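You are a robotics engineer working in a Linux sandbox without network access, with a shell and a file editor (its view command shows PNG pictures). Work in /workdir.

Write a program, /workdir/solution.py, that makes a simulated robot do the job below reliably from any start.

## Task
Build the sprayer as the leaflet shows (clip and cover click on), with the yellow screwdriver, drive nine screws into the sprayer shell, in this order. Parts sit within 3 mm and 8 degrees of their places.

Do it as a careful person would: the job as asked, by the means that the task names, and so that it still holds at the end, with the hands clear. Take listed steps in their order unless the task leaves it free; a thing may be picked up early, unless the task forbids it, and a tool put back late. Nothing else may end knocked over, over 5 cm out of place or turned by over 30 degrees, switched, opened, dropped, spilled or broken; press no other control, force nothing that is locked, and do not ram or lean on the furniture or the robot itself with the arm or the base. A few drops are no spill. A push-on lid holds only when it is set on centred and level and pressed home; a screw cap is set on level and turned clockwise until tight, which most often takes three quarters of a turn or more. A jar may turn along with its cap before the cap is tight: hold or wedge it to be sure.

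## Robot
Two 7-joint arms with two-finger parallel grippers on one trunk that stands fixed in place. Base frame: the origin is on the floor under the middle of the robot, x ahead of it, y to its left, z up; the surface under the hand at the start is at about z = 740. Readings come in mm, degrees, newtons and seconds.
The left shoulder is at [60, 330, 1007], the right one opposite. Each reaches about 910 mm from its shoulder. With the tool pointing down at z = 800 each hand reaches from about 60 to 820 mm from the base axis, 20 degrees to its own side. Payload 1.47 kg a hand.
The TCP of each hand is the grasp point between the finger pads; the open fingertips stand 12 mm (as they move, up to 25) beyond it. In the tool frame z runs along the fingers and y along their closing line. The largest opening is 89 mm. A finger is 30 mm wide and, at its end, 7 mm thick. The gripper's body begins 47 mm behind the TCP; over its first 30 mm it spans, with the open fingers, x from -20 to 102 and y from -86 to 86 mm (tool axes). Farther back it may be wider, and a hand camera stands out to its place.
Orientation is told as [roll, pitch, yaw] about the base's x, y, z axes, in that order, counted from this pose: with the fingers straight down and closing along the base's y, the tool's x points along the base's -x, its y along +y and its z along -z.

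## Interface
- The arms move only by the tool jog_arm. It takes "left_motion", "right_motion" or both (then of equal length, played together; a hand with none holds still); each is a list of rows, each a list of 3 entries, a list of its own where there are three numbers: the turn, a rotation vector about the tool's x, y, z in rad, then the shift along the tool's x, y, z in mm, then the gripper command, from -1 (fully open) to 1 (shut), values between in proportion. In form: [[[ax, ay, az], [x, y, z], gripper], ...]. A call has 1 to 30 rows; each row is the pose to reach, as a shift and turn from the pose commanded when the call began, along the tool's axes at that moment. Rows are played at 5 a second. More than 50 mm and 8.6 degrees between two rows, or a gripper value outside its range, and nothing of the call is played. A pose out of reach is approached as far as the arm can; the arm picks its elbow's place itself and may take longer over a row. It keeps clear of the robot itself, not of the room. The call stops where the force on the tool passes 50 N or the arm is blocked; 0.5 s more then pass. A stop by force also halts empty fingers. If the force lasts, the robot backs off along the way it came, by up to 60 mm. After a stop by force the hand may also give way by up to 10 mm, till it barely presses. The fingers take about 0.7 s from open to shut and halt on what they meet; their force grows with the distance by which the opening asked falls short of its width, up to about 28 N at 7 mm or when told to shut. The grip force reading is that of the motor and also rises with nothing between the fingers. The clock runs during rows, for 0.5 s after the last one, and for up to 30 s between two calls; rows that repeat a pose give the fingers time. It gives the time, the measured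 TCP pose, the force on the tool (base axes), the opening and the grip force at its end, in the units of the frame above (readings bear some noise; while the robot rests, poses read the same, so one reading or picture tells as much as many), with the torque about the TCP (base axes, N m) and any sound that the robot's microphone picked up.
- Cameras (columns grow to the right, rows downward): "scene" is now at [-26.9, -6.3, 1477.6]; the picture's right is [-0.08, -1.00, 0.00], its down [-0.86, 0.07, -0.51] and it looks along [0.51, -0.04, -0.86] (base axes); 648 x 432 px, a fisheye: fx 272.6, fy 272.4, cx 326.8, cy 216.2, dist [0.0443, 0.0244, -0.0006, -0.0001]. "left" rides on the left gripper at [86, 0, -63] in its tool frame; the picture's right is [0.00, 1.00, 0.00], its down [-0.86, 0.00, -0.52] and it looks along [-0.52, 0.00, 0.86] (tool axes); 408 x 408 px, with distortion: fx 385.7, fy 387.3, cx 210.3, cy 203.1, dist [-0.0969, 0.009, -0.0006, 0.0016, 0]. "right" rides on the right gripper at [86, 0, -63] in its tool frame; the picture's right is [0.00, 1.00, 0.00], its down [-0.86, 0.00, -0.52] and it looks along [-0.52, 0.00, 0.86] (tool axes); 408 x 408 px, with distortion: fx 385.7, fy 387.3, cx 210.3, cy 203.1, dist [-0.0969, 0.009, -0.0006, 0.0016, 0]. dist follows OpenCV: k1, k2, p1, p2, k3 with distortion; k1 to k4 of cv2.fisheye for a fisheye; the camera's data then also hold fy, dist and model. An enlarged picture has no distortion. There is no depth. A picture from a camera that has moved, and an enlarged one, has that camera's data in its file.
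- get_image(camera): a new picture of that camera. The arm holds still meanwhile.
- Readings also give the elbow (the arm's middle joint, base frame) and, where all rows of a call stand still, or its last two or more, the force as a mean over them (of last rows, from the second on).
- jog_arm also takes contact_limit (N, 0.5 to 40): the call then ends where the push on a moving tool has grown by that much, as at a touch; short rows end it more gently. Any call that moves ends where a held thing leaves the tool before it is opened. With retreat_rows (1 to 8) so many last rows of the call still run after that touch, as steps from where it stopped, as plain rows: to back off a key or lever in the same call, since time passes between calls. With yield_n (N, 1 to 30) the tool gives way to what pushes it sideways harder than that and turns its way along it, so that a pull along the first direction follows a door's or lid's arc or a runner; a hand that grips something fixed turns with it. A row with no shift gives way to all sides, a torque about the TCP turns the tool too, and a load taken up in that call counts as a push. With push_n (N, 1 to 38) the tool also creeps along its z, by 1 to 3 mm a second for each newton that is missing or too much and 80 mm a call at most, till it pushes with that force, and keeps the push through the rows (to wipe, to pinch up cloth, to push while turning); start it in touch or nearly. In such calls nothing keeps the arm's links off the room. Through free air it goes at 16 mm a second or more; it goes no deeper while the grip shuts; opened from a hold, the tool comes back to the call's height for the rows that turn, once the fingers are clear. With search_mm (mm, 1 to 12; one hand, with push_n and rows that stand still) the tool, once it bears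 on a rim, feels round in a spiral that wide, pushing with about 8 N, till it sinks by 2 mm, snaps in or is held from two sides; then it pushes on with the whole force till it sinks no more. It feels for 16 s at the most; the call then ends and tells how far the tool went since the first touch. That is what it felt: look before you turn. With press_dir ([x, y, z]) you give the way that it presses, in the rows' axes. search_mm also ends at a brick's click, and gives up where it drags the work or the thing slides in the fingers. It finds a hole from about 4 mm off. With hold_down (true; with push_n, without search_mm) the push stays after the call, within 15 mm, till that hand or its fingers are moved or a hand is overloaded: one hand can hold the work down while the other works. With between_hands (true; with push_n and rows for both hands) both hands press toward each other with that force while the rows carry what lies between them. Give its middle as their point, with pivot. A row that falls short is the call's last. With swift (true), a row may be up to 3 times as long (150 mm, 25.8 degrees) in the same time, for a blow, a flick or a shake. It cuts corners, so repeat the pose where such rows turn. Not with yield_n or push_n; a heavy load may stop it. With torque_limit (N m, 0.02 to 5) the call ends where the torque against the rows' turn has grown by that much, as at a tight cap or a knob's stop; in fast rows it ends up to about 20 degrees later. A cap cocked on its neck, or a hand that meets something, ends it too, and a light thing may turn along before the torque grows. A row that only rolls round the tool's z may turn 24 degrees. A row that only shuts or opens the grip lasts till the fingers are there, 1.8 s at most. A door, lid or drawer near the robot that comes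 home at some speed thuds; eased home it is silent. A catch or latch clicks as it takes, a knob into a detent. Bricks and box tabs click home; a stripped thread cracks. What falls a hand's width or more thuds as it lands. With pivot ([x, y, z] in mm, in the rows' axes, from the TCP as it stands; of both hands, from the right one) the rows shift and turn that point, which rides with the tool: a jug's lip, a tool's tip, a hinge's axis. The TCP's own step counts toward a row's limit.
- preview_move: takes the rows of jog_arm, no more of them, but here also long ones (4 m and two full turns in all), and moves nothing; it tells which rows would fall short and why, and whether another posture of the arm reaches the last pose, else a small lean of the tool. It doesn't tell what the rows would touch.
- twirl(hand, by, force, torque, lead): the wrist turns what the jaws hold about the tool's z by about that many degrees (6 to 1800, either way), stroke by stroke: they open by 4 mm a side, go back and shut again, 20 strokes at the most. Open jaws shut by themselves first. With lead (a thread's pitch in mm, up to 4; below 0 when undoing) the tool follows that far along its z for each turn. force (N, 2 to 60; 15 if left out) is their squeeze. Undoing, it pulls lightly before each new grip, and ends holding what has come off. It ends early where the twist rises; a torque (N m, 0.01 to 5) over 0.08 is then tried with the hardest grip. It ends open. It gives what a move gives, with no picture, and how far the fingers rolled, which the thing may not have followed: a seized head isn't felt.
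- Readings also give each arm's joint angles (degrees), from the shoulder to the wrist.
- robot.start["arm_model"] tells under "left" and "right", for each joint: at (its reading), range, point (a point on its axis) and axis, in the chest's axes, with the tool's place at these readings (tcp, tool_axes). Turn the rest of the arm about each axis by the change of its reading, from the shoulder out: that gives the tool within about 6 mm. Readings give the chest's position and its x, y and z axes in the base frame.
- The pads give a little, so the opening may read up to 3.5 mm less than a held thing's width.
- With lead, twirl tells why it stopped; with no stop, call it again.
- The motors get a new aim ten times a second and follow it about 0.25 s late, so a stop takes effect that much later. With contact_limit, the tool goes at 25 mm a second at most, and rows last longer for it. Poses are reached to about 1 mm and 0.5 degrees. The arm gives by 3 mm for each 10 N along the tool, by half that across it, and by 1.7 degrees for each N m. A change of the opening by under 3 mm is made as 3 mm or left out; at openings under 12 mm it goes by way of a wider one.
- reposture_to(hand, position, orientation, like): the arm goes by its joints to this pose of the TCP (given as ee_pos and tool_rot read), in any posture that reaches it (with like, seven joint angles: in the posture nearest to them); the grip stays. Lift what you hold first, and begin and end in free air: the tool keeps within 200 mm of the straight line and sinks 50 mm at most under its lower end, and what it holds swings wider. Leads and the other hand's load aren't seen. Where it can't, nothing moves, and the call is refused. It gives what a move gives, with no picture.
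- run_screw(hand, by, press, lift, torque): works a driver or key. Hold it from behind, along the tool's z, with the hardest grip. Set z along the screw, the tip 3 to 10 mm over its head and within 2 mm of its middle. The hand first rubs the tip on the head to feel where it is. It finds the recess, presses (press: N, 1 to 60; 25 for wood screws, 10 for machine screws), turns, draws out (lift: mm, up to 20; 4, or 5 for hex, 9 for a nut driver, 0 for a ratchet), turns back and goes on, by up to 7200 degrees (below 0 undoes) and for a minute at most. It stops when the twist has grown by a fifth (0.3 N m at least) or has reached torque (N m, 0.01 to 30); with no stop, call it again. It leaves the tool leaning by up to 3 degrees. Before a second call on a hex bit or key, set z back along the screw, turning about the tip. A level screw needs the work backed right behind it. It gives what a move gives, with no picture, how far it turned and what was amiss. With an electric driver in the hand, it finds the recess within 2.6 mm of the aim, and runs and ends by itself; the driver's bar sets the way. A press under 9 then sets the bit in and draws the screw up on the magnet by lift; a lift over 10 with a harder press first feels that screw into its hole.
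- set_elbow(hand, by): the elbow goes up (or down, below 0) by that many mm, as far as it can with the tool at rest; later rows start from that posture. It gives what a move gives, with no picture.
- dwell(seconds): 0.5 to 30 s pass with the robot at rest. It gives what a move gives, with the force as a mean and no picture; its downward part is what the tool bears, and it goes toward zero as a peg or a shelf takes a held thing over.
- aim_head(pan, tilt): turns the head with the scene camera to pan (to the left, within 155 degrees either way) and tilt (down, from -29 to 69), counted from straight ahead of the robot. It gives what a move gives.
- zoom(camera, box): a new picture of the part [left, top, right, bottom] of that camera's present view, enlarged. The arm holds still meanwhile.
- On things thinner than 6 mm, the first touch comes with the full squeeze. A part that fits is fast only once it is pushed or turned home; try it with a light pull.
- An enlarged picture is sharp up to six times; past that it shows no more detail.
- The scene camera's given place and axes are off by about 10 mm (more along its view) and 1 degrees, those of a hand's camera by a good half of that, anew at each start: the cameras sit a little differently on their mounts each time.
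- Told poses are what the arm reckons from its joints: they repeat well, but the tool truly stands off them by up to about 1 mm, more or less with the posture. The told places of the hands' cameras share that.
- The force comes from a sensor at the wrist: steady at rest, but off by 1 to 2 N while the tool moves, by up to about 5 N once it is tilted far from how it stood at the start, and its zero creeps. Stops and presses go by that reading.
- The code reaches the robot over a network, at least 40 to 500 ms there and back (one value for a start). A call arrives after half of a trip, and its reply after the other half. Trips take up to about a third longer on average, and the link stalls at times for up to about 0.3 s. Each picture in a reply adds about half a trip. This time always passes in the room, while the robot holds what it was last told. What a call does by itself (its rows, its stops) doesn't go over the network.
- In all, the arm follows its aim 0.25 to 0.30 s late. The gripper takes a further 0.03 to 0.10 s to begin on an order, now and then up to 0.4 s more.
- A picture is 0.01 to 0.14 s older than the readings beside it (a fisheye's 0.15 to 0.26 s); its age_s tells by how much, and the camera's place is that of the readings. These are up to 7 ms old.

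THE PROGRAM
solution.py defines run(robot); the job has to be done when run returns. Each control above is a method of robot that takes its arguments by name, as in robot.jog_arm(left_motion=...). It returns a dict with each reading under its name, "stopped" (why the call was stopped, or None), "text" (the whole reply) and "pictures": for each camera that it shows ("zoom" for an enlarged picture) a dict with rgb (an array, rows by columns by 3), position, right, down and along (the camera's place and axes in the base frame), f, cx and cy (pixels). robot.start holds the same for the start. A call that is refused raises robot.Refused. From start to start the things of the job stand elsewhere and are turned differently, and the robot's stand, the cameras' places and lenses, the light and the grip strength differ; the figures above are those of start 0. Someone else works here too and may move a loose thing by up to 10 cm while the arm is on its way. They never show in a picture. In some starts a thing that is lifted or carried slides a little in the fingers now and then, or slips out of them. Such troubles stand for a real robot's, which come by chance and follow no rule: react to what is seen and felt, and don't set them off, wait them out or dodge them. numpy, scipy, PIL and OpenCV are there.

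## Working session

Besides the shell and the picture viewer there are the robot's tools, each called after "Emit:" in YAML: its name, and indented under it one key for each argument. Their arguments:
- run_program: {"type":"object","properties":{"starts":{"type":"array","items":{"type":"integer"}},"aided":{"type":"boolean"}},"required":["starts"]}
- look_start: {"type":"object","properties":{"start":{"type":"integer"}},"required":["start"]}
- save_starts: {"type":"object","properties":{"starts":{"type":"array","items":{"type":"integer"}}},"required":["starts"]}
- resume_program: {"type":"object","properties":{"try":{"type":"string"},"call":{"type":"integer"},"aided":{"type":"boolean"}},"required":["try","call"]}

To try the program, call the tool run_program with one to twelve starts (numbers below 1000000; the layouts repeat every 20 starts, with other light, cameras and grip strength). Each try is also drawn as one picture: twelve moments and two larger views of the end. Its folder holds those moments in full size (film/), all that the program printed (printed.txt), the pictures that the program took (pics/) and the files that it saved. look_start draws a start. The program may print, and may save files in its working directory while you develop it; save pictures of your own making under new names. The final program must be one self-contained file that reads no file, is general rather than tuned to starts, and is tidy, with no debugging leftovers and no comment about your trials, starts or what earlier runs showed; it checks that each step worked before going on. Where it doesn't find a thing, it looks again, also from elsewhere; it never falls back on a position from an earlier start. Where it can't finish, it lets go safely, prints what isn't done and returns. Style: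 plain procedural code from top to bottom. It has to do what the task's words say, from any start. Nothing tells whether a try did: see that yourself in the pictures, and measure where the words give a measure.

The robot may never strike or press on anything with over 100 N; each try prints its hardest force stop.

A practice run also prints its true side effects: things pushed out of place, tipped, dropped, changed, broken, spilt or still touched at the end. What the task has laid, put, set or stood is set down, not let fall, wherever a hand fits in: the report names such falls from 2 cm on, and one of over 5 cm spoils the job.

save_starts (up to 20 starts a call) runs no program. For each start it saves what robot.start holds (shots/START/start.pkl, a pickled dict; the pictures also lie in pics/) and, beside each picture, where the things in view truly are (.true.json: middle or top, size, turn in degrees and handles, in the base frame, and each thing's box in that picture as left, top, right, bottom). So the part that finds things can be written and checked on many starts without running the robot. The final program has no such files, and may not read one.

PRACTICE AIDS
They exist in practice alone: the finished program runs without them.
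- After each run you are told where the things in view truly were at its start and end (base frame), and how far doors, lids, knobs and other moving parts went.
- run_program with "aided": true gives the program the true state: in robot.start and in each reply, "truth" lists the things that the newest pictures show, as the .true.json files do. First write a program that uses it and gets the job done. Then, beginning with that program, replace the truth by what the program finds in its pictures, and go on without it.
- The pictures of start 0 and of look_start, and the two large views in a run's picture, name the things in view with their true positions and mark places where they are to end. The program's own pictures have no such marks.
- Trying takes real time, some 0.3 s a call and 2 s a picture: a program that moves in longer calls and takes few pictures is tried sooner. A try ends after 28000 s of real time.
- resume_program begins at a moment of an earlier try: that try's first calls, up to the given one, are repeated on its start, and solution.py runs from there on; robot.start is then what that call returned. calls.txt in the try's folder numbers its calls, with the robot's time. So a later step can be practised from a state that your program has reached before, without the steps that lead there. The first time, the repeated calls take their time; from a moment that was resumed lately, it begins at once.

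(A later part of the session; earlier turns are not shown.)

```bash
cd /workdir; cat src/50_bench*; cat src/70_steps*
```

```text
# ---------------------------------------------------------------- what stands on the bench

MAP_CORNER, MAP_CELL = np.array([150.0, -800.0]), 2.0


def fill(grid, cells, value):
    cv2.fillConvexPoly(grid, cv2.convexHull(np.round(cells[:, ::-1] * 8).astype(np.int32)), float(value), cv2.LINE_8, 3)


def map_cells():
    return np.stack(np.meshgrid(*map(np.arange, state["tall"].shape), indexing="ij"), -1) * MAP_CELL + MAP_CORNER


def colour_chart(views, colour, height):
    """For each cell of the map, how much what shows there at a height looks like a colour."""
    points, charts = np.dstack([map_cells(), np.full(state["tall"].shape, height)]), []
    for view in views:
        pixels, smooth = project(view, points).astype(np.float32), cv2.GaussianBlur(view["rgb"], (0, 0), 1.5)
        charts.append(cv2.remap(likeness(smooth, colour), pixels[..., 0], pixels[..., 1], cv2.INTER_LINEAR))
    return np.max(charts, axis=0).astype(np.float32)


def stencil(pieces, yaw):
    """A filter that takes the mean of a chart over the footprint of some pieces, turned by a yaw."""
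    mask = np.zeros((241, 241), np.float32)
    for piece in pieces:
        fill(mask, apply(turn(Z, yaw), piece["corners"])[:, :2] / MAP_CELL + 120, 1)
    return mask / mask.sum()


def peak(chart, height, yaw):
    """The highest score of a chart, and the pose that it stands for."""
    return chart.max(), shift(*MAP_CORNER + MAP_CELL * np.array(np.unravel_index(chart.argmax(), chart.shape)), height) @ turn(Z, yaw)


def find_nest(views):
    """The pose of the nest, by its black stops on a light plate: exactly that of the shell where that lies in it."""
    black, light, shell = colour_chart(views, "black", TABLE + 22), colour_chart(views, "light", TABLE + 6), state["things"]["shell"]
    found = []
    for yaw in heading(shell[:3, 0]) + np.arange(0, 360, 3):
        plate, stops = stencil(SHAPES["nest"][:1], yaw), stencil(STOPS, yaw)
        found.append(peak(cv2.filter2D(black, -1, stops - plate) * cv2.filter2D(light, -1, plate), TABLE + SHELL_MIDDLE, yaw))
    score, pose = ranked(found)[0]
    say("found nest", score, pose[:3, 3], heading(pose[:3, 0]), np.array(gap(pose, shell)), "next", max(s for s, p in found if gap(p, pose)[1] > 10))
    close = gap(pose, shell)[0] < 20 and gap(pose, shell)[1] < 2
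    return levelled(shell) if close or score < 0.55 and max(gap(shell, levelled(shell))) < 0.01 else pose


def leaflet_heights(paper):
    """How high the leaflet stands over each cell of the map. It is a tent, and its foot shows as the straight front edge of the paper."""
    width, depth, height = LEAFLET
    foot, about = ([block("light", (-margin, 24), (-width / 2 - margin, width / 2 + margin), (0, 1))] for margin in (0, 24))
    score, pose = ranked([peak(cv2.filter2D(paper, -1, stencil(foot, yaw) - stencil(about, yaw), borderType=cv2.BORDER_CONSTANT), 0, yaw)
                          for yaw in np.arange(-30, 30.1, 0.5)])[0]
    say("found leaflet", score, apply(pose, [depth / 2, 0, 0]), heading(pose[:3, 0]) - 90)
    behind, aside = np.moveaxis((map_cells() - pose[:2, 3]) @ pose[:2, :2], -1, 0)
    return np.clip(8 + behind * 2 * height / depth, 0, height + 8) * (np.abs(aside) < width / 2 + 6) * (score > 0.25)


def map_bench(views):
    """Marks the bare bench, and takes whatever else is large and not yet known for something tall.

    Paper counts as the sloping leaflet, and the back of the bench, where signs stand, is out of bounds.
    """
    shape, cells, nest = state["tall"].shape, map_cells(), state["things"]["nest"]
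    bare, paper = ((colour_chart(views, colour, TABLE) > 0.5).astype(np.uint8) for colour in ("table", "light"))
    bare = cv2.morphologyEx(bare, cv2.MORPH_OPEN, np.ones((3, 3)))
    known = np.zeros(shape, np.uint8)
    for name, pose in state["things"].items():
        for piece in SHAPES[name]:
            shadow = on_level(views[0], project(views[0], apply(pose, piece["corners"])), TABLE)
            fill(known, (shadow[:, :2] - MAP_CORNER) / MAP_CELL, 1)
    known = cv2.dilate(known, np.ones((7, 7)))
    unknown = cv2.morphologyEx(1 - (bare | known), cv2.MORPH_OPEN, np.ones((25, 25)))
    unknown[np.cumsum(cv2.erode(bare, np.ones((9, 9))) * (cells[..., 0] > nest[0, 3] - 100), 0) == 0] = 0
    foot = np.where(cv2.blur(paper * unknown * 1.0, (41, 41)) > 0.6 * cv2.blur(unknown * 1.0, (41, 41)), 8, 70)
    tall = unknown * np.minimum(foot + 2.8 * MAP_CELL * cv2.distanceTransform(unknown, cv2.DIST_L2, 5), 280)
    back = cells[..., 0] > nest[0, 3] + 350
    tall = np.maximum(tall, leaflet_heights((unknown * (foot < 70) * ~back).astype(np.float32)))
    state["tall"] = (TABLE + np.where(back, 350, tall)).astype(np.float32)
    sides = [state["things"][name][1, 3] for name in {"nest", "board"} & set(state["things"])]
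    band = (cells[..., 1] > min(sides) - 400) & (cells[..., 1] < max(sides) + 150)
    patches = cv2.connectedComponents(bare * band, connectivity=4)[1]
    beside = patches[(cv2.dilate(known, np.ones((5, 5))) > 0) & (patches > 0)]
    if not len(beside):
        raise Trouble("the bench was not made out")
    state["bare"] = patches == np.bincount(beside).argmax()


def heights(centre, reach, cell, without=()):
    """A map about a point of how high things stand: the grid, its corner and its cell."""
    count, corner = int(2 * reach / cell), centre[:2] - reach
    grid = np.full((count, count), TABLE, np.float32)
    tops = [apply(pose, piece["corners"]) for name, pose in state["things"].items() if name not in without
            for piece in SHAPES[name]]
    for corners in sorted(tops, key=lambda corners: corners[:, 2].max()):
        fill(grid, (corners[:, :2] - corner) / cell, corners[:, 2].max())
    into = np.column_stack([np.eye(2) * MAP_CELL / cell, ((MAP_CORNER - corner) / cell)[::-1]])
    return np.maximum(grid, cv2.warpAffine(state["tall"], into, (count, count), borderValue=TABLE)), corner, cell


def widened(chart, by):
    size = 2 * int(round(by / chart[2])) + 1
    return cv2.dilate(chart[0], cv2.getStructuringElement(cv2.MORPH_ELLIPSE, (size, size))), *chart[1:]


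def height_at(chart, points):
    grid, corner, cell = chart
    index = np.clip((points[..., :2] - corner) / cell + 0.5, 0, len(grid) - 1).astype(int)
    return grid[index[..., 0], index[..., 1]]


def clearance(chart, poses, points):
    """For each pose, how far above the map the lowest of the points that ride with it stays."""
    out = []
    for first in range(0, len(poses), 500):
        some = poses[first:first + 500].astype(np.float32)
        placed = points.astype(np.float32) @ some[:, :3, :3].transpose(0, 2, 1) + some[:, None, :3, 3]
        out.append((placed[..., 2] - height_at(chart, placed)).min(1))
    return np.concatenate(out + [[]])


def skin(xs, ys, zs, step):
    """Points on the faces of a box."""
    grid = np.stack(np.meshgrid(*(np.linspace(a, b, int(np.ceil(abs(b - a) / step)) + 1) for a, b in (xs, ys, zs))), -1)
    inner = np.zeros(grid.shape[:3], bool)
    inner[1:-1, 1:-1, 1:-1] = True
    return grid[~inner]


def finger_points(width, opening):
    """Points about the room that the fingers sweep between two openings, counted from the middle of their tips."""
    rim = [(x, 0) for x in np.linspace(0, 11.5, 6)] + [(13.3, -0.5), (14.5, -1.7)] + [(15, -z) for z in np.arange(3.5, 36, 2.6)]
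    step = [(x, -11) for x in (0, 2.7, 5.4, 8)] + [(8, -z) for z in np.arange(14, 36, 3)]
    outer = opening / 2 + 7
    half = [(x, y, z) for x, z in rim for y in np.linspace(width / 2 + 1, outer, 6)]
    half += [(x, outer + y, z) for x, z in step for y in (2.2, 4.4, 6.5)]
    return np.vstack([np.array(half) * [a, b, 1] for a in (-1, 1) for b in (-1, 1)])


def body_points(opening):
    """Points on the gripper behind its fingers, on its camera and on the wrist, in the tool's frame."""
    knuckle, link = opening / 2 + 18, min(opening / 2 + 50, 86)
    return np.vstack([skin(*box, 11) for box in (
        ((-15, 15), (-knuckle, knuckle), (-16, -36)), ((-8, 8), (-link, link), (-36, -50)), ((-22, 34), (-54, 54), (-44, -82)),
        ((-58, 39), (-54, 54), (-82, -185)), ((76, 113), (-14, 14), (-65, -100)), ((-58, 58), (-58, 58), (-185, -300)))])


def headroom(poses, points, without=(), margin=7):
    """For each pose, how far the points that ride with it stay above everything that is within a margin of them."""
    poses = np.array(poses).reshape(-1, 4, 4)
    low, high = poses[:, :2, 3].min(0), poses[:, :2, 3].max(0)
    return clearance(widened(heights((low + high) / 2, (high - low).max() / 2 + 330, 3, without), margin), poses, points)


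def room_for(hand, poses, margin=7):
    """The headroom of a hand as it is now, with its fingers and its load."""
    opening = float(reading(hand, "gripper_width"))
    points = [body_points(opening), finger_points(opening, opening)[::9] + [0, 0, 25]]
    if state[hand]["load"]:
        corners = corners_of(SHAPES[state[hand]["load"]["name"]])
        points.append(apply(inverse(state[hand]["load"]["hold"]), skin(*zip(corners.min(0), corners.max(0)), 10)))
    return headroom(poses, np.vstack(points), (), margin) - (state[hand]["load"] or {}).get("sag", 0)


def neighbours(name, pose):
    """The pieces of other things that may hide a thing at a pose, as bodies for casting rays."""
    bodies = []
    for thing, where in state["things"].items():
        middle, reach = apply(inverse(where), pose[:3, 3]), span(name) / 2 + 20
        pieces = [piece for piece in SHAPES[thing] if thing != name and (
            np.abs(np.clip(middle, piece["corners"].min(0), piece["corners"].max(0)) - middle)[:2] < reach).all()]
        bodies += [(pieces, where)] if pieces else []
    return bodies


def support_level(point):
    """The height of what a thing at this point would lie on."""
    levels = [TABLE]
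    for name in {"board", "nest"} & set(state["things"]):
        pose, corners = state["things"][name], SHAPES[name][0]["corners"]
        local = apply(inverse(pose), point)[:2]
        if (local > corners.min(0)[:2]).all() and (local < corners.max(0)[:2]).all():
            levels.append(apply(pose, corners)[:, 2].max())
    return max(levels)


def unrolled(name, pose):
    """The same pose of a round thing, turned about its own axis so that its z is up as far as can be."""
    if name not in ROLL_AXES or abs(pose[2, :3] @ ROLL_AXES[name]) > 0.9:
        return pose
    axis = ROLL_AXES[name]
    up = pose[2, :3] - axis * (pose[2, :3] @ axis)
    return pose @ turn(axis, np.degrees(np.arctan2(np.cross(Z, up) @ axis, up[2])))


def merit_of(name, pose, views, freedom, reaches):
    """Fits a thing to the views from a pose. Returns the merit, 2 at the very best, and the fitted pose."""
    others = neighbours(name, pose)
    pose, share = refine(SHAPES[name], pose, views, np.array(freedom, float), others, reaches)
    sunk = support_level(pose[:3, 3]) - apply(pose, corners_of(SHAPES[name]))[:, 2].min()
    return share + judge(name, pose, views, others) - 0.1 * max(0, sunk - 1.5), unrolled(name, pose)


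def best_fit(name, views, point, reach, lies, level=None):
    """The merit and the pose of a thing that lies near a point in one of the given ways."""
    level = support_level(point) if level is None else level
    tries = []
    for lie in lies:
        poses = [resting(name, turn(Z, yaw) @ lie, point, level) for yaw in range(0, 360, 18)]
        found = ranked(search(name, views[0], point, reach, poses, neighbours(name, poses[0]) if name not in HANDLES else ()))
        tries += [found[0]] + [pair for pair in found if gap(pair[1], found[0][1])[1] > 50][:1]
    if views[0]["camera"] == "scene":
        fits = [merit_of(name, pose, views, (3, 3, 15, 6, 6, 1.5), 1.3 * WIDE) for _, pose in ranked(tries)[:3]]
    else:
        fits = [merit_of(name, pose, views, (8, 8, 15, 6, 6, 4), WIDE) for _, pose in ranked(tries)[:8]]
    return ranked(fits)[0]


def tumbled_fit(name, views, point, reach):
    """The merit and the pose of a thing that may lie anyhow near a point."""
    turns = [turn(vector) for vector in Rotation.random(700, 0).as_rotvec()]
    found = distinct(name, search_in_depth(name, views, point, reach, [shift(point) @ pose for pose in turns]), 14)
    fits = []
    for _, pose in found:
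        close = [pose] + [pose @ turn(0.13 * rotation_vector(step)) for step in turns[:40]]
        pose = search_in_depth(name, views, pose[:3, 3], 0.2 * span(name), close)[0][1]
        fits.append(merit_of(name, pose, views, (15, 15, 15, 6, 6, 6), WIDE))
    return ranked(fits + [merit_of(name, pose, views, (8, 8, 8, 4, 4, 4), WIDE[1:]) for _, pose in ranked(fits)[:3]])[0]


def places_of(name, views, near=None, level=None):
    """Yields poses at which a thing seems to lie in the pictures from the head, the likely ones first."""
    if name in MARKS:
        yield from places_by_marks(name, views, 5)
        return
    chart = heights(np.array([600, 0]), 800, 3, [thing for thing in state["things"] if thing not in FIXTURES or thing == name])
    spots = [(point, view) for point, view in colour_spots(name, views) if height_at(chart, point) < TABLE + 25][:30]
    if near is not None:
        spots.sort(key=lambda spot: np.linalg.norm(spot[0] - near) > 130)
    doubtful = []
    for point, view in spots[:16]:
        merit, pose = best_fit(name, [view], point, 0.4 * span(name), LIES[name][:1] if level else LIES[name], level)
        if height_at(widened(chart, 5), pose[:3, 3]) < TABLE + 22:
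            say("found", name, merit, pose[:3, 3])
            if merit > (1.25 if name == "holder" else 1.45):
                yield pose
            elif merit > 0.8:
                doubtful.append((merit, pose))
    yield from [pose for _, pose in ranked(doubtful)[:3]]


def place_board(board, views):
    """Fits the parts board, with the parts that are still on it, to the pictures from the head."""
    kit = SHAPES["board"][:1] + [solid(piece["colour"], piece["corners"] + CRADLES[name])
                                 for name in state["cradled"] for piece in SHAPES[name]]
    board = shift(board[0, 3], board[1, 3], TABLE + 6) @ turn(Z, heading(board[:3, 0]))
    board, _ = refine(kit, board, views, [0.01, 0.01, 5, 9, 9, 0.01], reaches=(10, 7, 4, 3, 2, 1.4))
    state["things"].update({name: board @ shift(CRADLES[name]) for name in state["cradled"]}, board=board)


def note_place(name, views, level=None):
    near = state["things"].pop(name)[:3, 3] if name in state["things"] else None
    pose = next(places_of(name, views, near, level), None)
    if pose is not None:
        state["things"][name] = pose


def take_stock():
    """Finds everything that the job still needs, and maps the rest of the bench."""
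    views = survey()
    if "nest" not in state["things"]:
        state["first survey"] = views
        state["things"]["nest"] = find_nest(views)
    for name in ("cover", "driver", "holder"):
        if name not in state["done"]:
            note_place(name, views)
    if "cell" in state["cradled"]:
< truncated lines 281-621 >
..., np.array([s for s, _ in fits]))
        found = max(fits, key=lambda pair: pair[0] - 0.003 * sum(gap(pair[1], load_pose(hand))))
        if found[0] < best[0] + 0.06:
            return best
        best = found


def measure_hold(hand):
    """Lets the other hand's camera measure how the load is held, and corrects the hold. Returns by how many mm."""
    load = state[hand]["load"]
    name, views = load["name"], watch_views(hand)
    for pose in [] if views else show_poses(hand)[:3]:
        travel(hand, pose)
        views = watch_views(hand)
        if views:
            break
    check_grip(hand)
    pose, points = load_pose(hand), watch_points(name)[0]
    if name not in HANDLES:
        views += anchored(close_views(hand, name, pose))
    keep({"views": views, "pose": pose, "load": dict(load), "tool": tool(hand), "things": dict(state["things"])}, "measure")
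    share, fitted = fit_load(hand, views)
    slid = np.linalg.norm(apply(fitted, points) - apply(pose, points), axis=1).mean()
    say("   watch", name, share, "slid", slid, (apply(fitted, points[0] * (name == "driver")) - apply(pose, points[0] * (name == "driver"))) @ tool(hand)[:3, :3], np.degrees(rotation_vector(inverse(tool(hand)) @ fitted @ load["hold"])), truth_of(name), pose[:3, 3], fitted[:3, 3])
    trust = np.interp(slid, [0.8, 2], [0.5, 1]) * (share > (0.5 if name == "driver" else 0.6))
    hold = inverse(blend(pose, fitted, trust)) @ tool(hand)
    load.update(hold=hold, seen=inverse(hold), sure=True)
    glance(hand)
    return trust * slid


# ---------------------------------------------------------------- picking and placing

def lower(hand, goal, limit, step=5):
    """Lets the hand down towards a goal until something pushes back. Returns how far above the goal it stays."""
    stop = move(hand, goal, step=step, contact_limit=limit)
    say("   lower", limit, bool(stop), "off", tool(hand)[:3, 3] - goal[:3, 3], "F", reading(hand, "wrist_force"))
    return tool(hand)[2, 3] - goal[2, 3]


def lift(hand, by):
    if move(hand, raised(state[hand]["aim"], by), step=15) not in (None, "fell short"):
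        raise Trouble(f"the {hand} hand was stopped as it rose")


def pick(name, carry):
    hand, hold, pose = carry["hand"], carry["hold"], state["things"][name]
    park(other(hand))
    set_opening(hand, opened(carry["width"], 3.5))
    travel(hand, raised(pose @ hold, 90 if name in MARKS else 40))
    merit, seen = settle(name, pose, close_views(hand, name, pose), (0.01, 0.01, 1, 2, 2, 0.01))
    seen = shift(seen[:3, 3] - pose[:3, 3]) @ pose
    say("  hover", merit, seen[:3, 3] - pose[:3, 3], gap(seen, pose)[1])
    if merit < 0.35 or gap(seen, pose)[0] > 2.5:
        raise Trouble(f"the {name} has moved")
    home_in(hand, raised(seen @ hold, 20))
    extra = 4 * (name in SLABS and carry["width"] > 5)
    high = lower(hand, raised(seen @ hold, -extra), 5) - extra
    if high > 1.7:
        state["blocked"].append(seen @ hold)
    if high > (1.7 if name in state["cradled"] else 4):
        raise Trouble(f"the fingers met something beside the {name}")
    width = set_opening(hand, 0)
    say("  width", width, carry["width"], reading(hand, "grip_force"), reading(hand, "wrist_force"))
    if not carry["width"] - min(2.5, 0.6 * carry["width"]) < width < carry["width"] + 1.5:
        raise Trouble(f"the fingers missed the {name}")
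    state[hand]["load"] = {"name": name, "hold": held_as(hand, name, seen), "width": carry["width"], "from": seen,
                           "sag": carry.get("sag", 0)}
    state[hand]["load"]["sure"] = name not in HANDLES and glance(hand) < 1.8 and high < 1.7
    del state["things"][name]
    state["cradled"].discard(name)
    state["heard"] = ""
    lift(hand, 25)


def release(hand):
    load = state[hand]["load"]
    state["things"][load["name"]] = load_pose(hand)
    state[hand]["load"] = None
    set_opening(hand, opened(load["width"], 2.5))
    lift(hand, 40)


def aims(hand, hover, tolerance):
    """Yields where to aim, try by try, with a load that has to find its way in: first along the barrel, then all round.

    Each time the load is first brought to the hover pose. Its hold is measured where it may have slid, and after some misses.
    """
    angles = np.radians(heading(state["things"]["nest"][:3, 0]) + np.array([180, 0, 60, 240, 120, 300]))
    ring = list(np.column_stack([np.cos(angles), np.sin(angles), np.zeros(6)]))
    offsets = np.array([0 * X, 0 * X] + ring + [0 * X] + [2 * way for way in ring])
    load, misses = state[hand]["load"], 0
    for _ in range(20):
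        travel(hand, hover @ load["hold"])
        check_grip(hand)
        if misses in (1, 8) or not load["sure"] or glance(hand) > tolerance:
            if measure_hold(hand) > 2:
                misses = min(misses, 1)
            travel(hand, hover @ load["hold"])
        yield offsets[misses % len(offsets)]
        misses += 1


def clicked():
    """Whether a catch has been heard to take since the last pick, and has not come undone again."""
    return state["heard"].rfind("snap") > state["heard"].rfind("pop")


def wriggle(hand, goal):
    """Sways the hand under a light push for as long as that lets it sink towards a goal. Returns how far above it stays."""
    high, gain = tool(hand)[2, 3] - goal[2, 3], np.inf
    while high > 1.6 and gain > 0.5:
        sway = [shift(state["things"]["nest"][:3, :3] @ [2.5 * np.sin(2 * phase), 2 * np.sin(phase), 0])
                for phase in np.arange(1, 21) * np.pi / 10]
        play(hand, [step @ raised(goal, high) for step in sway], push_n=3, press_dir=(-tool(hand)[2, :3]).tolist())
        gain, high = high - (tool(hand)[2, 3] - goal[2, 3]), tool(hand)[2, 3] - goal[2, 3]
        say("   wriggle", high)
    return high


def place(hand, goal, snug, drop=0):
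    """Sets the load down at a goal. Where that is snug and the load lands on an edge, measures the hold and feels around."""
    load = state[hand]["load"]
    name = load["name"]
    above = 30 if name == "shell" else 24
    for attempt, offset in enumerate(aims(hand, raised(goal, 40), 1.2)):
        target = shift(0.9 * offset) @ raised(goal @ load["hold"], drop)
        home_in(hand, raised(target, above))
        below = 3 if snug else 10
        high = lower(hand, raised(target, -below), 7 if snug and name not in HANDLES else 3.5) - below
        check_grip(hand)
        if snug and name == "shell":
            high = wriggle(hand, target)
        say("   placed", name, attempt, high, load_pose(hand)[:3, 3] - goal[:3, 3])
        if high < (3 if name in ("shell", *PRESS_POINTS) else 1.6) or clicked() or attempt > 1 and not snug:
            release(hand)
            return
        lift(hand, above - high)
    raise Trouble(f"the {name} does not go down into its place")


def let_go(hand):
    """Frees a hand of its load: puts it back where it came from, or failing that sets it down where it is."""
    load = state[hand]["load"]
    try:
        play(hand, [state[hand]["aim"]] * 2)
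        check_grip(hand)
        place(hand, load["from"], False)
    except Trouble as trouble:
        say("  let go:", trouble)
        if state[hand]["load"] and holds_on(hand):
            lower(hand, raised(state[hand]["aim"], TABLE - load_pose(hand)[2, 3]), 4)
            release(hand)
        elif state[hand]["load"]:
            state["lost"][load["name"]] = load_pose(hand)[:3, 3]
            state[hand]["load"] = None


def recover():
    """Gets both hands empty and clear after a step has gone wrong."""
    for hand in sorted(HANDS, key=lambda hand: bool(state[hand]["load"])):
        if state[hand]["load"]:
            let_go(hand)
        if state[hand]["grip"] == 1:
            set_opening(hand, opened(float(reading(hand, "gripper_width")), 2.5))
        rise(hand, 30)
        park(hand)


def press(name, point, force):
    """Presses straight down on a point of a thing with shut fingers."""
    target = apply(state["things"][name], point)
    poses = np.array([shift(target) @ pointing_down(yaw) @ shift(0, 0, -tip_reach(0)) for yaw in range(0, 360, 30)])
    costs = np.array([reach_costs(hand, poses) + room_costs(name, poses) for hand in HANDS])
    side, k = np.unravel_index(costs.argmin(), costs.shape)
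    hand = HANDS[side]
    park(other(hand))
    set_opening(hand, 0)
    travel(hand, raised(poses[k], 20))
    home_in(hand, raised(poses[k], 10))
    lower(hand, raised(poses[k], -5), 4)
    lower(hand, raised(poses[k], -20), force, 1)
    lift(hand, 40)


def click_on(name):
    """Presses a part until its catch is heard."""
    for force, point in zip((30, 38, 38), PRESS_POINTS[name]):
        press(name, point, force)
        if clicked():
            return
    raise Trouble(f"the {name} does not click")


def seat_fit(name, seat, views):
    """The merit and the pose of a part in its seat, or close by where that fits the views clearly better."""
    merit, pose = settle(name, seat, views, (4, 4, 4, 3, 3, 3))
    fits = [(merit, raised(pose, max(0, seat[2, 3] - pose[2, 3])))]
    if name not in MARKS:
        fits.append(merit_of(name, seat, views, (1, 1, 1, 0.5, 0.5, 0.3), WIDE[3:]))
        merit, pose = settle(name, search_in_depth(name, views, seat[:3, 3], 12, [seat])[0][1], views, (8, 8, 8, 3, 3, 3))
        fits.append((merit - 0.2, pose))
    return ranked(fits)[0]


def sits(name, hand=None):
    """Looks whether a part is in its seat. Where it shows beside that, its pose is noted."""
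    seat = min(seats_of(name), key=lambda seat: gap(seat, state["things"][name])[1])
    views = views_of(name, seat, hand, list if name in MARKS else anchored)
    merit, pose = seat_fit(name, seat, views)
    say(" seated", name, views[0]["camera"], merit, (inverse(seat) @ pose)[:3, 3], ypr_(inverse(seat) @ pose))
    there = merit > 0.8 and is_at(name, seat, pose)
    state["things"][name] = seat if there or merit <= 0.8 else pose
    return there


def fit_part(name):
    """Takes a part one carry further. Returns whether it is then in its seat."""
    carry = next(filter(None, (in_seat(name) or plan(name) for _ in sightings(name))))
    if not in_seat(name):
        hand = carry["hand"]
        say(" plan", name, hand, carry["final"], carry["cost"], carry["width"], carry["drop"], "hold", carry["hold"][:3, 3], carry["hold"][:3, 2],
            "tool z", (state["things"][name] @ carry["hold"])[:3, 2], "goal", carry["goal"][:3, 3], carry["goal"][2, :3])
        pick(name, carry)
        lead_in = shift(COVER_LEAD_IN if name == "cover" and carry["final"] else [0, 0, 0])
        place(hand, carry["goal"] @ lead_in, carry["final"] or name in SLABS, carry["drop"])
        if not carry["final"] or not sits(name, hand):
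            return False
    if name in PRESS_POINTS:
        click_on(name)
        return sits(name)
    return True


def check_part(name):
    """Looks whether a part is still in its seat, and puts it in anew if not. Returns whether it is then there."""
    return in_seat(name) and sits(name) or fit_part(name)


# ---------------------------------------------------------------- the screws

def look_into(well):
    """Looks straight down a well. Returns how far off it is from where it was thought to be, and whether it has its screw.

    A screw's head shows as a disc in a dark ring, while an empty well darkens to its middle.
    """
    mouth = apply(state["things"]["cover"], WELLS[well])
    view = look_down(mouth, 180, 25)
    view["mouth"] = mouth
    spots = find_wells(view, mouth)
    if not len(spots):
        raise Trouble("a well of the cover was not made out")
    middle = spots[np.linalg.norm(spots - project(view, mouth), axis=1).argmin()]
    rows, columns = np.indices(view["rgb"].shape[:2])
    image, contrasts = grey(view), []
    for across in np.arange(-0.6, 0.61, 0.2):
        for down in np.arange(-0.6, 0.61, 0.2):
            out = np.hypot((columns - middle[0]) / scale_at(view, mouth) - across, (rows - middle[1]) / scale_at(view, mouth) - down)
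            contrasts.append(1 - image[(out > 2.5) & (out < 2.75)].mean() / image[(out > 1.6) & (out < 2.1)].mean())
    say("  screw at", view["camera"], on_level(view, middle, mouth[2]) - mouth, view["pose"][2, 2])
    say("  screw contrast", well, max(contrasts))
    return on_level(view, middle, mouth[2]) - mouth, max(contrasts) > 0.15


def empty_wells():
    """The wells that have no screw. Corrects the place of the cover on the way."""
    offsets, screwed = zip(*map(look_into, WELL_ORDER))
    state["things"]["cover"] = shift(np.median(offsets, axis=0)) @ state["things"]["cover"]
    return [well for well, done in zip(WELL_ORDER, screwed) if not done]


def drive_screw(hand, well, yaw):
    """Finds a well with the driver's nose and pushes until the screw is in."""
    load = state[hand]["load"]
    for attempt, offset in enumerate(aims(hand, over_well(well, yaw, 15), 2)):
        mouth = shift(1.3 * offset) @ over_well(well, yaw, 0) @ load["hold"]
        home_in(hand, raised(mouth, 5))
        depth = 14 - lower(hand, raised(mouth, -14), 4, 3)
        check_grip(hand)
        say("  well", well, attempt, "depth", depth)
        if 2.5 < depth < 12:
            play(hand, [state[hand]["aim"]] * 9, push_n=12, press_dir=(-tool(hand)[2, :3]).tolist())
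            say("  pushed", tool(hand)[:3, 3] - mouth[:3, 3], reading(hand, "wrist_force"))
            load["hold"] = inverse(over_well(well, yaw, -WELL_DEPTH)) @ raised(mouth, tool(hand)[2, 3] - mouth[2, 3])
            lift(hand, 34)
            return
        lift(hand, 7 + max(depth, 0))
    raise Trouble("the driver does not find its way into a well")


def level_over_cover(hand, yaw):
    """Brings the driver level over the cover if the arm can, so that it is upright only well away from the bench's edge."""
    pose = shift(apply(state["things"]["cover"], [0, 20, 45])) @ turn(Z, yaw) @ state[hand]["load"]["hold"]
    say("  level", way_to(hand, pose) is not None)
    if postures(hand, pose)[1][0] > 0.1 and way_to(hand, pose) is not None:
        travel(hand, pose)


def drive_screws():
    """Drives the screws that are still missing and lays the driver back. Returns whether there was nothing left to do."""
    wells = empty_wells()
    start = next(sightings("driver"))
    home = state.get("home", start)
    if not wells and gap(start, home)[0] < 25 and gap(start, home)[1] < 15:
        return True
    carry = plan_driver(home, bool(wells))
    hand = carry["hand"]
    state["things"]["driver"] = carry["start"]
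    say(" plan driver", hand, carry["cost"], carry["yaw"], carry["hold"][:3, 3], carry["hold"][:3, 2], carry["goal"][:3, 3])
    pick("driver", carry)
    state["home"] = home
    if carry["yaw"] is not None:
        level_over_cover(hand, carry["yaw"])
        for well in wells:
            drive_screw(hand, well, carry["yaw"])
        level_over_cover(hand, carry["yaw"])
    place(hand, carry["goal"], False)
    state["things"]["driver"] = unrolled("driver", carry["goal"])
    return False
```

```bash
cd /workdir; sed -n 270,290p src/50_bench.py; sed -n 1,215p src/70_steps.py
```

```text
def take_stock():
    """Finds everything that the job still needs, and maps the rest of the bench."""
    views = survey()
    if "nest" not in state["things"]:
        state["first survey"] = views
        state["things"]["nest"] = find_nest(views)
    for name in ("cover", "driver", "holder"):
        if name not in state["done"]:
            note_place(name, views)
    if "cell" in state["cradled"]:
        note_place("cell", views, TABLE + 8)
        if "cell" in state["things"]:
            place_board(state["things"]["cell"] @ inverse(shift(CRADLES["cell"])), views)
    map_bench(views)
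    for name in ("clip", "switch", "head"):
        if name not in state["done"]:
            note_place(name, views)


# ---------------------------------------------------------------- looking closely

def close_views(hand, name, pose):
    """Enlarged pictures of a thing by a hand's camera from where that is."""
    if name in MARKS:
        return [keep(view, name) for view in look_at_bosses(hand, pose)]
    return [keep(look(hand, pose[:3, 3], span(name) * 1.25 + 36), name)]


def anchored(views):
    """The views that a hand has just taken, shifted so that the housing in the nest shows just where it is known to be."""
    name = "cover" if "cover" in state["done"] else "shell"
    if name not in state["things"]:
        return views
    pose = state["things"][name]
    offset = marks_offset(name, keep(look(views[0]["camera"], pose[:3, 3], 260), "anchor"), pose)
    return [dict(view, pose=shift(-offset) @ view["pose"]) for view in views]


def viewpoints(hand, point, distance, tilts):
    """Tool poses from which the hand's camera looks at a point, the camera's poses, and their costs."""
    poses = np.array([viewpoint(hand, point, distance + extra, yaw, tilt)
                      for extra in (0, 90) for tilt in tilts for yaw in range(0, 360, 20)])
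    ease = postures(hand, poses)[1]
    room = headroom(poses, np.vstack([body_points(89), finger_points(20, 89)[::9] + [0, 0, 25]]))
    sights = poses @ state[hand]["mount"]
    far = np.linalg.norm(sights[:, :3, 3] - point, axis=1) / distance
    return poses, sights, np.where((ease > 0.05) & (room > 10), 3 * (far - 1) + (1 - ease) ** 2, np.inf)


def best_pair(hand, poses, sights, costs):
    """Two of the viewpoints with a good angle between them and little turning of the wrist: their cost and their indices."""
    apart = np.degrees(np.arccos(np.clip(sights[:, :3, 2] @ sights[:, :3, 2].T, -1, 1)))
    roll = postures(hand, poses)[0][:, 6]
    pairs = (costs + np.abs(roll - reading(hand, "joint angles")[6]) / 500)[:, None] + costs + np.abs(roll[:, None] - roll) / 500
    pairs += 5 * ramp(apart, 55, 0)
    return pairs.min(), list(np.unravel_index(pairs.argmin(), pairs.shape))


def visit(name, pose, hand=None):
    """Takes a camera to two sides of a thing in turn and yields its hand: the given one if it gets there well.

    A circuit board is not looked at edge on, and the green one, once it has fallen, from the side with the chips.
    """
    options = {}
    for each in HANDS:
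        poses, sights, costs = viewpoints(each, pose[:3, 3], max(200, 1.35 * span(name)), (31, 15, 0, -12, -24))
        facing = sights[:, :3, 2] @ pose[:3, :3] @ GRIPS[name][0][0]
        unclear = ramp(facing if name == "green" and name in state["lost"] else np.abs(facing), 0.33, 0.1) * (name in SLABS)
        cost, pair = best_pair(each, poses, sights, costs + ramp(sights[:, 2, 2], -0.7, -0.5) + 2 * unclear)
        options[each] = cost, poses[pair]
    hand = min(HANDS, key=lambda each: options[each][0] - 2 * (each == hand))
    park(other(hand))
    for station in options[hand][1] if np.isfinite(options[hand][0]) else ():
        travel(hand, station)
        yield hand


def views_of(name, pose, hand=None, correct=list):
    """Close pictures of a thing from two sides, each set with the given correction; none where no camera gets near."""
    return [view for each in visit(name, pose, hand) for view in correct(close_views(each, name, pose))]


def look_down(point, distance, field):
    """A picture of a point from straight above, or from as near to that as a hand gets."""
    options = []
    for hand in HANDS:
        poses, sights, costs = viewpoints(hand, point, distance, (31, 15, 0))
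        costs += np.abs(postures(hand, poses)[0][:, 6] - reading(hand, "joint angles")[6]) / 200 + 20 * np.hypot(*sights[:, :2, 2].T)
        options.append((costs.min() + gap(tool(hand), shift(point))[0] / 300, hand, poses[costs.argmin()]))
    cost, hand, pose = min(options, key=lambda option: option[0])
    if not np.isfinite(cost):
        raise Trouble("no camera can get above the place")
    park(other(hand))
    set_opening(hand, 89)
    travel(hand, pose)
    return keep(look(hand, point, field), "down")


def settle(name, pose, views, freedom=(4, 4, 8, 4, 4, 2)):
    """Fits a thing that is near the given pose. Returns the merit, 2 at the very best, and the pose."""
    if name in MARKS:
        return fit_marks(name, pose, views, np.array(freedom, float))
    return merit_of(name, pose, views, freedom, WIDE[1:])


def grounded(name, pose):
    """The pose with the thing set exactly on the bench or in its cradle, where it is within the error of the pictures from there."""
    for lie in LIES[name]:
        flat = shift(pose[:3, 3]) @ swing(pose[:3, :3] @ lie[2, :3], Z) @ shift(-pose[:3, 3]) @ pose
        flat = resting(name, flat, pose[:3, 3], support_level(pose[:3, 3]) + 2 * (name in state["cradled"]))
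        if gap(flat, pose)[0] < 1.1 and gap(flat, pose)[1] < 2.5:
            return flat
    return pose


def fit_near(name, believed, views):
    """The merit and the pose of a thing that lies about where it is believed to, but perhaps quite differently."""
    point, reach = believed[:3, 3], max(15, 0.25 * span(name))
    fits = [settle(name, believed, views)]
    if name in MARKS:
        fits += [settle(name, raised(believed, up), views, (15, 15, 8, 15, 15, 15)) for up in (0, -12, 25, 50) if fits[0][0] < 2]
        return ranked(fits)[0]
    fits.append(settle(name, search(name, views[0], point, 10, [believed], neighbours(name, believed))[0][1], views))
    if name not in state["cradled"] and (name != "driver" or ranked(fits)[0][0] < 1.4):
        fits.append(best_fit(name, views, point, reach, LIES[name]))
    if ranked(fits)[0][0] < (1.3 if name in state["cradled"] else 1.65):
        merit, pose = tumbled_fit(name, views, point, reach + 5)
        say("   tumbled", merit, "against", ranked(fits)[0][0])
        fits.append((merit - 0.05, pose))
    return ranked(fits)[0]


def right_way_round(name, pose, views):
    """Of the poses that look nearly like the given one, that which suits the views best when each is taken by itself."""
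    if name not in LOOKALIKES:
        return pose
    poses = [pose] + [pose @ step for step in LOOKALIKES[name]]
    best = np.argmax([sum(merit_of(name, each, [view], [2] * 6, WIDE[2:])[0] for view in views) for each in poses])
    if best: say("   TURNED", name, best)
    return settle(name, poses[best], views)[1] if best else pose


def inspect(name):
    """Finds out exactly how a thing lies, where it is believed to be or close by. Returns whether it is there."""
    for _ in range(2):
        believed = state["things"][name]
        views = views_of(name, believed)
        if not views:
            return False
        merit, pose = fit_near(name, believed, views)
        say("inspect", name, views[0]["camera"], merit, pose[:3, 3], ypr_(pose), "moved", np.array(gap(believed, pose)), "ground", np.array(gap(pose, grounded(name, pose))), truth_of(name))
        views[0]["fit"], views[0]["believed"], views[0]["things"], views[0]["truth"] = pose, believed, dict(state["things"]), TRUTH.get(NAMES.get(name))
        if merit > 0.9:
            state["things"][name] = grounded(name, right_way_round(name, pose, views))
        if merit < 0.9 or (gap(believed, pose) < np.array([10, 45 if name in SLABS else 360])).all():
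            break
    return merit > 1.1


def rough_places(name, views, near):
    """Rough poses of a thing that was lost at a point, by its colours in some views; those about that point first."""
    chart = widened(heights(near, 310, 2), 4)
    spots = [(point, view) for point, view in colour_spots(name, views)
             if np.linalg.norm(point - near) < 300 and height_at(chart, point) < TABLE + 75][:5]
    points = [on_level(view, project(view, point), min(height_at(chart, point), TABLE + 35) + 8) for point, view in spots]
    say("  spots", name, views[0]["camera"], np.array(points), "near", near)
    return [shift(point) for point in sorted(points, key=lambda point: np.linalg.norm((point - near)[:2]) > 100 + span(name))]


def guesses(name, near):
    """Yields poses at which to look for a thing: where the bench has changed, about where it last was, and then all over."""
    nest = state["things"]["nest"][:3, 3]
    for point in [nest] if near is None else [near, nest]:
        if name not in HANDLES:
            yield from rough_places(name, changes_in([keep(view, "survey") for view in survey()]), point)[:3]
        view = look_down(point * [1, 1, 0] + [0, 0, TABLE], 380, 400)
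        yield from places_by_marks(name, [view], 9) if name in MARKS else rough_places(name, [view], point)
        yield from places_of(name, survey(), near)


def sightings(name):
    """Looks for a thing where it is believed to be, then wherever it may have got to. Yields its pose whenever it shows closely."""
    things = state["things"]
    if name in things and inspect(name):
        yield things[name]
    if name in state["cradled"]:
        before = things.get(name)
        take_stock()
        if name in things and (before is None or gap(before, things[name])[0] > 5) and inspect(name):
            yield things[name]
        state["cradled"].discard(name)
    if name in things:
        state["lost"][name] = things.pop(name)[:3, 3]
    for pose in guesses(name, state["lost"].get(name)):
        things[name] = pose
        if inspect(name):
            yield things[name]
        del things[name]
    raise Missing(f"the {name} was not found where it can be grasped")


def refit_shell():
    """The shell has some play in its nest: finds out again just where it is."""
    pose = state["things"]["shell"]
    merit, fitted = settle("shell", pose, views_of("shell", pose), (0.01, 0.01, 1, 3, 3, 0.01))
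    if merit > 1.1:
        state["things"]["shell"] = fitted
    say(" refit shell", merit, fitted[:3, 3] - pose[:3, 3], gap(pose, fitted)[1], fitted[:3, 3])


def refit_nest():
    """Finds out exactly where the empty nest is."""
    for _ in range(3):
        pose = state["things"]["nest"]
        fitted, share = refine(STOPS, pose, views_of("shell", pose), np.array([0.01, 0.01, 3, 9, 9, 0.01]),
                               neighbours("nest", pose), (9, 6, *WIDE))
        say(" refit nest", share, fitted[:3, 3], heading(fitted[:3, 0]), np.array(gap(pose, fitted)))
        state["things"]["nest"] = levelled(fitted)
        if share > 0.3 and gap(pose, fitted)[0] < 2:
            return
    raise Trouble("the nest was not made out")


# ---------------------------------------------------------------- the load between the fingers

def load_pose(hand):
    return tool(hand) @ inverse(state[hand]["load"]["hold"])


def holds_on(hand):
    width = state[hand]["load"]["width"]
    return reading(hand, "gripper_width") > width - min(4, 0.6 * width)
```

```bash
cd /workdir; cat src/80_run.py; cat src/45_search.py; cat /tmp/r1.py; cat tools/off.py; cat /tmp/main.py
```

```text
# ---------------------------------------------------------------- the job

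def persist(step, *arguments):
    """Repeats a step for as long as it answers no or runs into trouble, after which the hands are first got clear."""
    reason, troubled, patience = "it did not come out right", False, 12
    while patience > 0:
        patience -= 1
        try:
            if troubled:
                recover()
            troubled = False
            if step(*arguments) in (None, True):
                return
        except Exception as trouble:
            say("TROUBLE", trouble, state["reply"]["t"], "" if isinstance(trouble, Trouble) else "BUG " + traceback.format_exc())
            reason, troubled = trouble, True
            patience -= 4 * isinstance(trouble, Missing)
    raise Trouble(reason)


def take_step(name):
    """Does one step of the leaflet, with the checks that belong before it."""
    if name == "screws":
        persist(drive_screws)
    elif name in SEATS:
        if name == "cover":
            for part in UNLATCHED:
                persist(check_part, part)
        if name in ("filter", "cover"):
            persist(refit_shell)
        persist(fit_part, name)
    elif not in_seat("shell"):
        persist(refit_nest)
        persist(fit_part, "shell")
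        state["things"]["shell"] = levelled(state["things"]["shell"])
        persist(refit_shell)


def run(robot):
    """Builds the sprayer, drives its screws and leaves the hands clear."""
    steps = ["shell", *SEATS, "screws"]
    try:
        begin(robot)
        persist(calibrate)
        persist(take_stock)
        for name in steps:
            checkpoint(name)
            take_step(name)
            state["done"].append(name)
    except Trouble as trouble:
        say("FAILED", trouble)
        print(f"Stopped: {trouble}. Not done: {', '.join(name for name in steps if name not in state['done'])}.")
    try:
        persist(recover)
    except Trouble as trouble:
        say("FAILED", trouble)
        print(f"The hands could not be got clear: {trouble}.")
    say("DONE", state["done"][-1:], state["reply"]["t"], time.process_time())


# ---------------------------------------------------------------- searching pictures

BLANK = (255, 0, 255)


def cut_out(view, point, field, density):
    """A part of a view about a point, some field mm wide, at so many pixels per mm."""
    factor, size = density / scale_at(view, point), int(field * density)
    offset = size / 2 - project(view, point) * factor
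    smooth = cv2.GaussianBlur(view["rgb"], (0, 0), max(0.3, 0.4 / factor))
    rgb = cv2.warpAffine(smooth, np.column_stack([np.eye(2) * factor, offset]), (size, size), borderValue=BLANK)
    return dict(view, rgb=rgb, f=view["f"] * factor, middle=view["middle"] * factor + offset)


def paint(bodies, view, low, high):
    """The colours that the bodies would show in a box of a view."""
    columns, rows = np.meshgrid(np.arange(low[0], high[0]), np.arange(low[1], high[1]))
    flat = (np.column_stack([columns.ravel(), rows.ravel()]) - view["middle"]) / view["f"]
    rays = np.column_stack([flat, np.ones(len(flat))]) @ view["pose"][:3, :3].T
    return cast(bodies, view["pose"][:3, 3], rays)[1].reshape(columns.shape)


def colour_maps(pieces, view):
    """For each colour of a model, how much the pixels have it, and how rare it is in the view."""
    maps = {colour: likeness(view["rgb"], colour) for colour in {piece["colour"] for piece in pieces}}
    return {colour: (like, 1 - 0.7 * like.mean()) for colour, like in maps.items()}


def colour_match(pieces, pose, view, maps, slide, others=()):
    """How well a model's colours match a view, at best 1, when it is slid by up to so many pixels; and that slide."""
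    pixels = project(view, apply(pose, corners_of(pieces)))
    size = np.array(view["rgb"].shape[1::-1])
    low = np.clip(pixels.min(0).astype(int) - 3, slide, size - slide)
    high = np.clip(pixels.max(0).astype(int) + 5, slide, size - slide)
    if (high - low).min() < 3:
        return -1.0, np.zeros(2)
    painted = paint([(pieces, pose), *others], view, low, high)
    score, most = 0.0, 1e-6
    for colour, (like, rare) in maps.items():
        inside = (painted == colour).astype(np.float32)
        around = cv2.dilate(inside, np.ones((5, 5))) * (painted == "")
        window = like[low[1] - slide:high[1] + slide, low[0] - slide:high[0] + slide]
        mask = inside - around * rare ** 2
        score = score + cv2.matchTemplate(window, mask.astype(np.float32), cv2.TM_CCORR) - inside.sum() * (1 - rare)
        score = score - (inside.sum() - cv2.matchTemplate(window, inside, cv2.TM_CCORR)) * 0.5
        most += inside.sum() * rare
    row, column = np.unravel_index(score.argmax(), score.shape)
    return score.max() / most, np.array([column, row]) - slide


def span(name):
    return np.ptp(corners_of(SHAPES[name]), axis=0).max()


def resting(name, lie, point, level):
    """The pose of a thing that lies in the given way on a level."""
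    return shift(np.array([point[0], point[1], level - (corners_of(SHAPES[name]) @ lie[2, :3]).min()]) - lie[:3, 3]) @ lie


def search(name, view, point, reach, poses, others=()):
    """Slides each pose over a view by up to reach mm from the point. Returns (match, pose) pairs."""
    density = np.clip(36 / span(name), 0.35, 1.3)
    small = cut_out(view, point, 2 * reach + 1.6 * span(name) + 12, density)
    maps, found = colour_maps(SHAPES[name], small), []
    for pose in poses:
        pose = shift(on_level(small, project(small, point), pose[2, 3]) - pose[:3, 3]) @ pose
        match, slide = colour_match(SHAPES[name], pose, small, maps, int(reach * density), others)
        found.append((match, shift(on_level(small, project(small, pose[:3, 3]) + slide, pose[2, 3]) - pose[:3, 3]) @ pose))
    return found


def ranked(pairs):
    return sorted(pairs, key=lambda pair: -pair[0])


def search_in_depth(name, views, point, reach, poses):
    """As search, but in two views: each pose is put where the two lines of sight to it come nearest."""
    eyes, found = np.array([view["pose"][:3, 3] for view in views]), []
    for pairs in zip(*(search(name, view, point, reach, poses) for view in views)):
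        rays = np.array([pose[:3, 3] for _, pose in pairs]) - eyes
        ends = eyes + rays * np.linalg.lstsq(rays.T * [1, -1], eyes[1] - eyes[0], rcond=None)[0][:, None]
        match = np.mean([match for match, _ in pairs]) - 0.02 * np.linalg.norm(ends[0] - ends[1])
        found.append((match, shift(ends.mean(0) - pairs[0][1][:3, 3]) @ pairs[0][1]))
    return ranked(found)


def distinct(name, pairs, count):
    """The first few of some (match, pose) pairs that are turned well apart."""
    chosen = []
    for match, pose in pairs:
        if len(chosen) < count and all(gap(unrolled(name, pose), kept)[1] > 25 for _, kept in chosen):
            chosen.append((match, unrolled(name, pose)))
    return chosen


def judge(name, pose, views, others=()):
    """How well the colours of a thing at a pose match the views."""
    matches = []
    for view in views:
        small = cut_out(view, pose[:3, 3], 1.8 * span(name) + 20, min(np.clip(70 / span(name), 0.6, 2.5), scale_at(view, pose[:3, 3])))
        matches.append(colour_match(SHAPES[name], pose, small, colour_maps(SHAPES[name], small), 0, list(others) + fingers_in(view))[0])
    return np.mean(matches)


def covered(view, bodies):
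    """The pixels of a view that lie on or close to one of the (pieces, pose) bodies."""
    mask = np.zeros(view["rgb"].shape[:2], np.uint8)
    for corners in [apply(pose, piece["corners"]) for pieces, pose in bodies for piece in pieces]:
        if in_sight(view, corners).any():
            fill(mask, np.clip(project(view, corners), -3000, 3000)[:, ::-1], 1)
    return cv2.dilate(mask, np.ones((7, 7)))


def accounted_for(view, colour):
    """The pixels of a view where a known thing or a finger has the colour."""
    bodies = [(SHAPES[name], pose) for name, pose in state["things"].items()] + fingers_in(view)
    return covered(view, [([piece for piece in pieces if piece["colour"] == colour], pose) for pieces, pose in bodies])


def changes_in(views):
    """The pictures of a survey with everything blanked out that is as it was in the first survey, or is a known loose thing."""
    loose = [(SHAPES[name], pose) for name, pose in state["things"].items() if name not in ("shell", "nest", "board")]
    blanked = []
    for view, first in zip(views, state["first survey"]):
        now, before = (np.log(cv2.GaussianBlur(each["rgb"].astype(np.float32), (0, 0), 1.2) + 25) for each in (view, first))
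        change = np.abs(now - before - np.median(now - before, axis=(0, 1))).max(2)
        fresh = cv2.dilate(((change > 0.3) & (covered(view, loose) == 0)).astype(np.uint8), np.ones((7, 7)))
        blanked.append(dict(view, rgb=np.where(fresh[..., None], view["rgb"], np.uint8(BLANK))))
    return blanked


def colour_spots(name, views):
    """The places on the bench where the colours of a thing gather unaccounted for, strongest first, each with a view of it."""
    spots = []
    colours = {piece["colour"] for piece in SHAPES[name]}
    colours = colours - {"brass"} if name in ("motor", "head", "black", "holder") else colours - {"light", "black"}
    for view in views:
        size = np.array(view["rgb"].shape[1::-1])
        width = span(name) * scale_at(view, on_level(view, size / 2, TABLE)) / 4
        strength = np.inf
        for colour in {"green"} if name == "green" else colours:
            like = likeness(view["rgb"], colour) * (1 if colour in GREYS else 1 - accounted_for(view, colour))
            like = cv2.resize(like, None, fx=0.25, fy=0.25, interpolation=cv2.INTER_AREA)
            if colour not in GREYS:
                like -= cv2.morphologyEx(like, cv2.MORPH_OPEN, np.ones((int(1.1 * width),) * 2), borderType=cv2.BORDER_REPLICATE)
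            strength = np.minimum(strength, cv2.GaussianBlur(like, (0, 0), width / 4) * (4 if colour in GREYS else 1))
        for row, column in zip(*np.nonzero((strength == cv2.dilate(strength, np.ones((7, 7)))) & (strength > 0.03))):
            pixel = 4 * np.array([column, row]) + 1.5
            inset = ramp(min(*pixel, *(size - pixel)), 0, 4 * width)
            spots.append((strength[row, column] * inset, on_level(view, pixel, TABLE + 12), view))
    chosen = []
    for _, point, view in ranked(spots):
        if all(np.linalg.norm(point - kept) > 0.5 * span(name) for kept, _ in chosen):
            chosen.append((point, view))
    return chosen
exec(open('/workdir/tools/off.py').read())
import json,glob
setup('041_start88','motor')
d='/workdir/runs/044_start168'
js=sorted(glob.glob(d+'/pics/*_zoom.json'),key=lambda p:int(p.split('/')[-1].split('_')[0]))
sc=[j for j in js if json.load(open(j))['position'][2]>1300]
state['scene'].update(error=np.eye(4),gains=np.ones(3))
def mk(j):
    m=json.load(open(j)); rgb=cv2.imread(j.replace('.json','.png'))[:,:,::-1]
    told=told_pose(m)
    return dict(camera='scene',rgb=np.clip(rgb*state['scene']['gains'],0,255).astype(np.uint8),told=told,pose=told@state['scene']['error'],f=m['f'],middle=np.array([m['cx'],m['cy']]),hands={})
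pose=shift(653,-150,TABLE+SHELL_MIDDLE)@turn(Z,-90)
v=[mk(sc[10])]
g=sight_bosses(v,pose,0.65); print(len(g)); balance('scene',v,pose); print(state['scene']['gains'])
adjust('scene',[g],pose,[0.001]*3+[0.5]*3)
views=[mk(j) for j in sc[11:21]]
for k in (2,3,7):
    hsv=cv2.cvtColor(views[k]['rgb']/np.float32(255),cv2.COLOR_RGB2HSV).reshape(-1,3)
    t=hsv[(hsv[:,0]>150)&(hsv[:,0]<230)&(hsv[:,2]<0.6)&(hsv[:,1]>0.1)]
    print(k,len(t),np.percentile(t,[5,50,95],axis=0).round(2).tolist())
pickle.dump((views,pose),open('/tmp/v168.pkl','wb'))
state.update(things={'shell':pose},done=[],cradled=set(CRADLES),tall=np.full((450,800),TABLE,np.float32))
survey=lambda:views
import traceback
try: take_stock()
except Exception: traceback.print_exc()
for k,p in state['things'].items(): print(k,p[:3,3].round(),round(heading(p[:3,0])))
exec(open('/workdir/tools/lib.py').read())
import time,os
def setup(run,cp): state.update(pickle.load(open(f'/workdir/runs/{run}/cp_{cp}.pkl','rb')), grasps={})
def log(run): return pickle.load(open(f'/workdir/runs/{run}/log.pkl','rb'))
def fake(hand,name,hold,T,w):
    j=postures(hand,T)[0][0]; rep=state['reply']=dict(state['reply'])
    rep[hand+'_ee_pos']=T[:3,3]-state[hand]['offset']; rep[hand+'_tool_rot']=Rotation.from_matrix((T@turn(Y,180))[:3,:3]).as_euler('xyz',degrees=True)
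    rep[hand+'_joint angles']=j; rep[hand+'_elbow']=forward(hand,j[None])[3][0]; rep[hand+'_gripper_width']=w
    state[hand].update(aim=T,load=name and {'name':name,'hold':hold,'width':w}); state['things'].pop(name,None); state['blocked']=[]
def sheet(ims,cols,path='/tmp/m.png',rgb=True):
    ims=list(ims)
    while len(ims)%cols: ims.append(ims[0]*0)
    out=np.vstack([np.hstack(ims[k:k+cols]) for k in range(0,len(ims),cols)])
    cv2.imwrite(path,out[:,:,::-1] if rgb else out)
def run(robot):
    job(robot)
```

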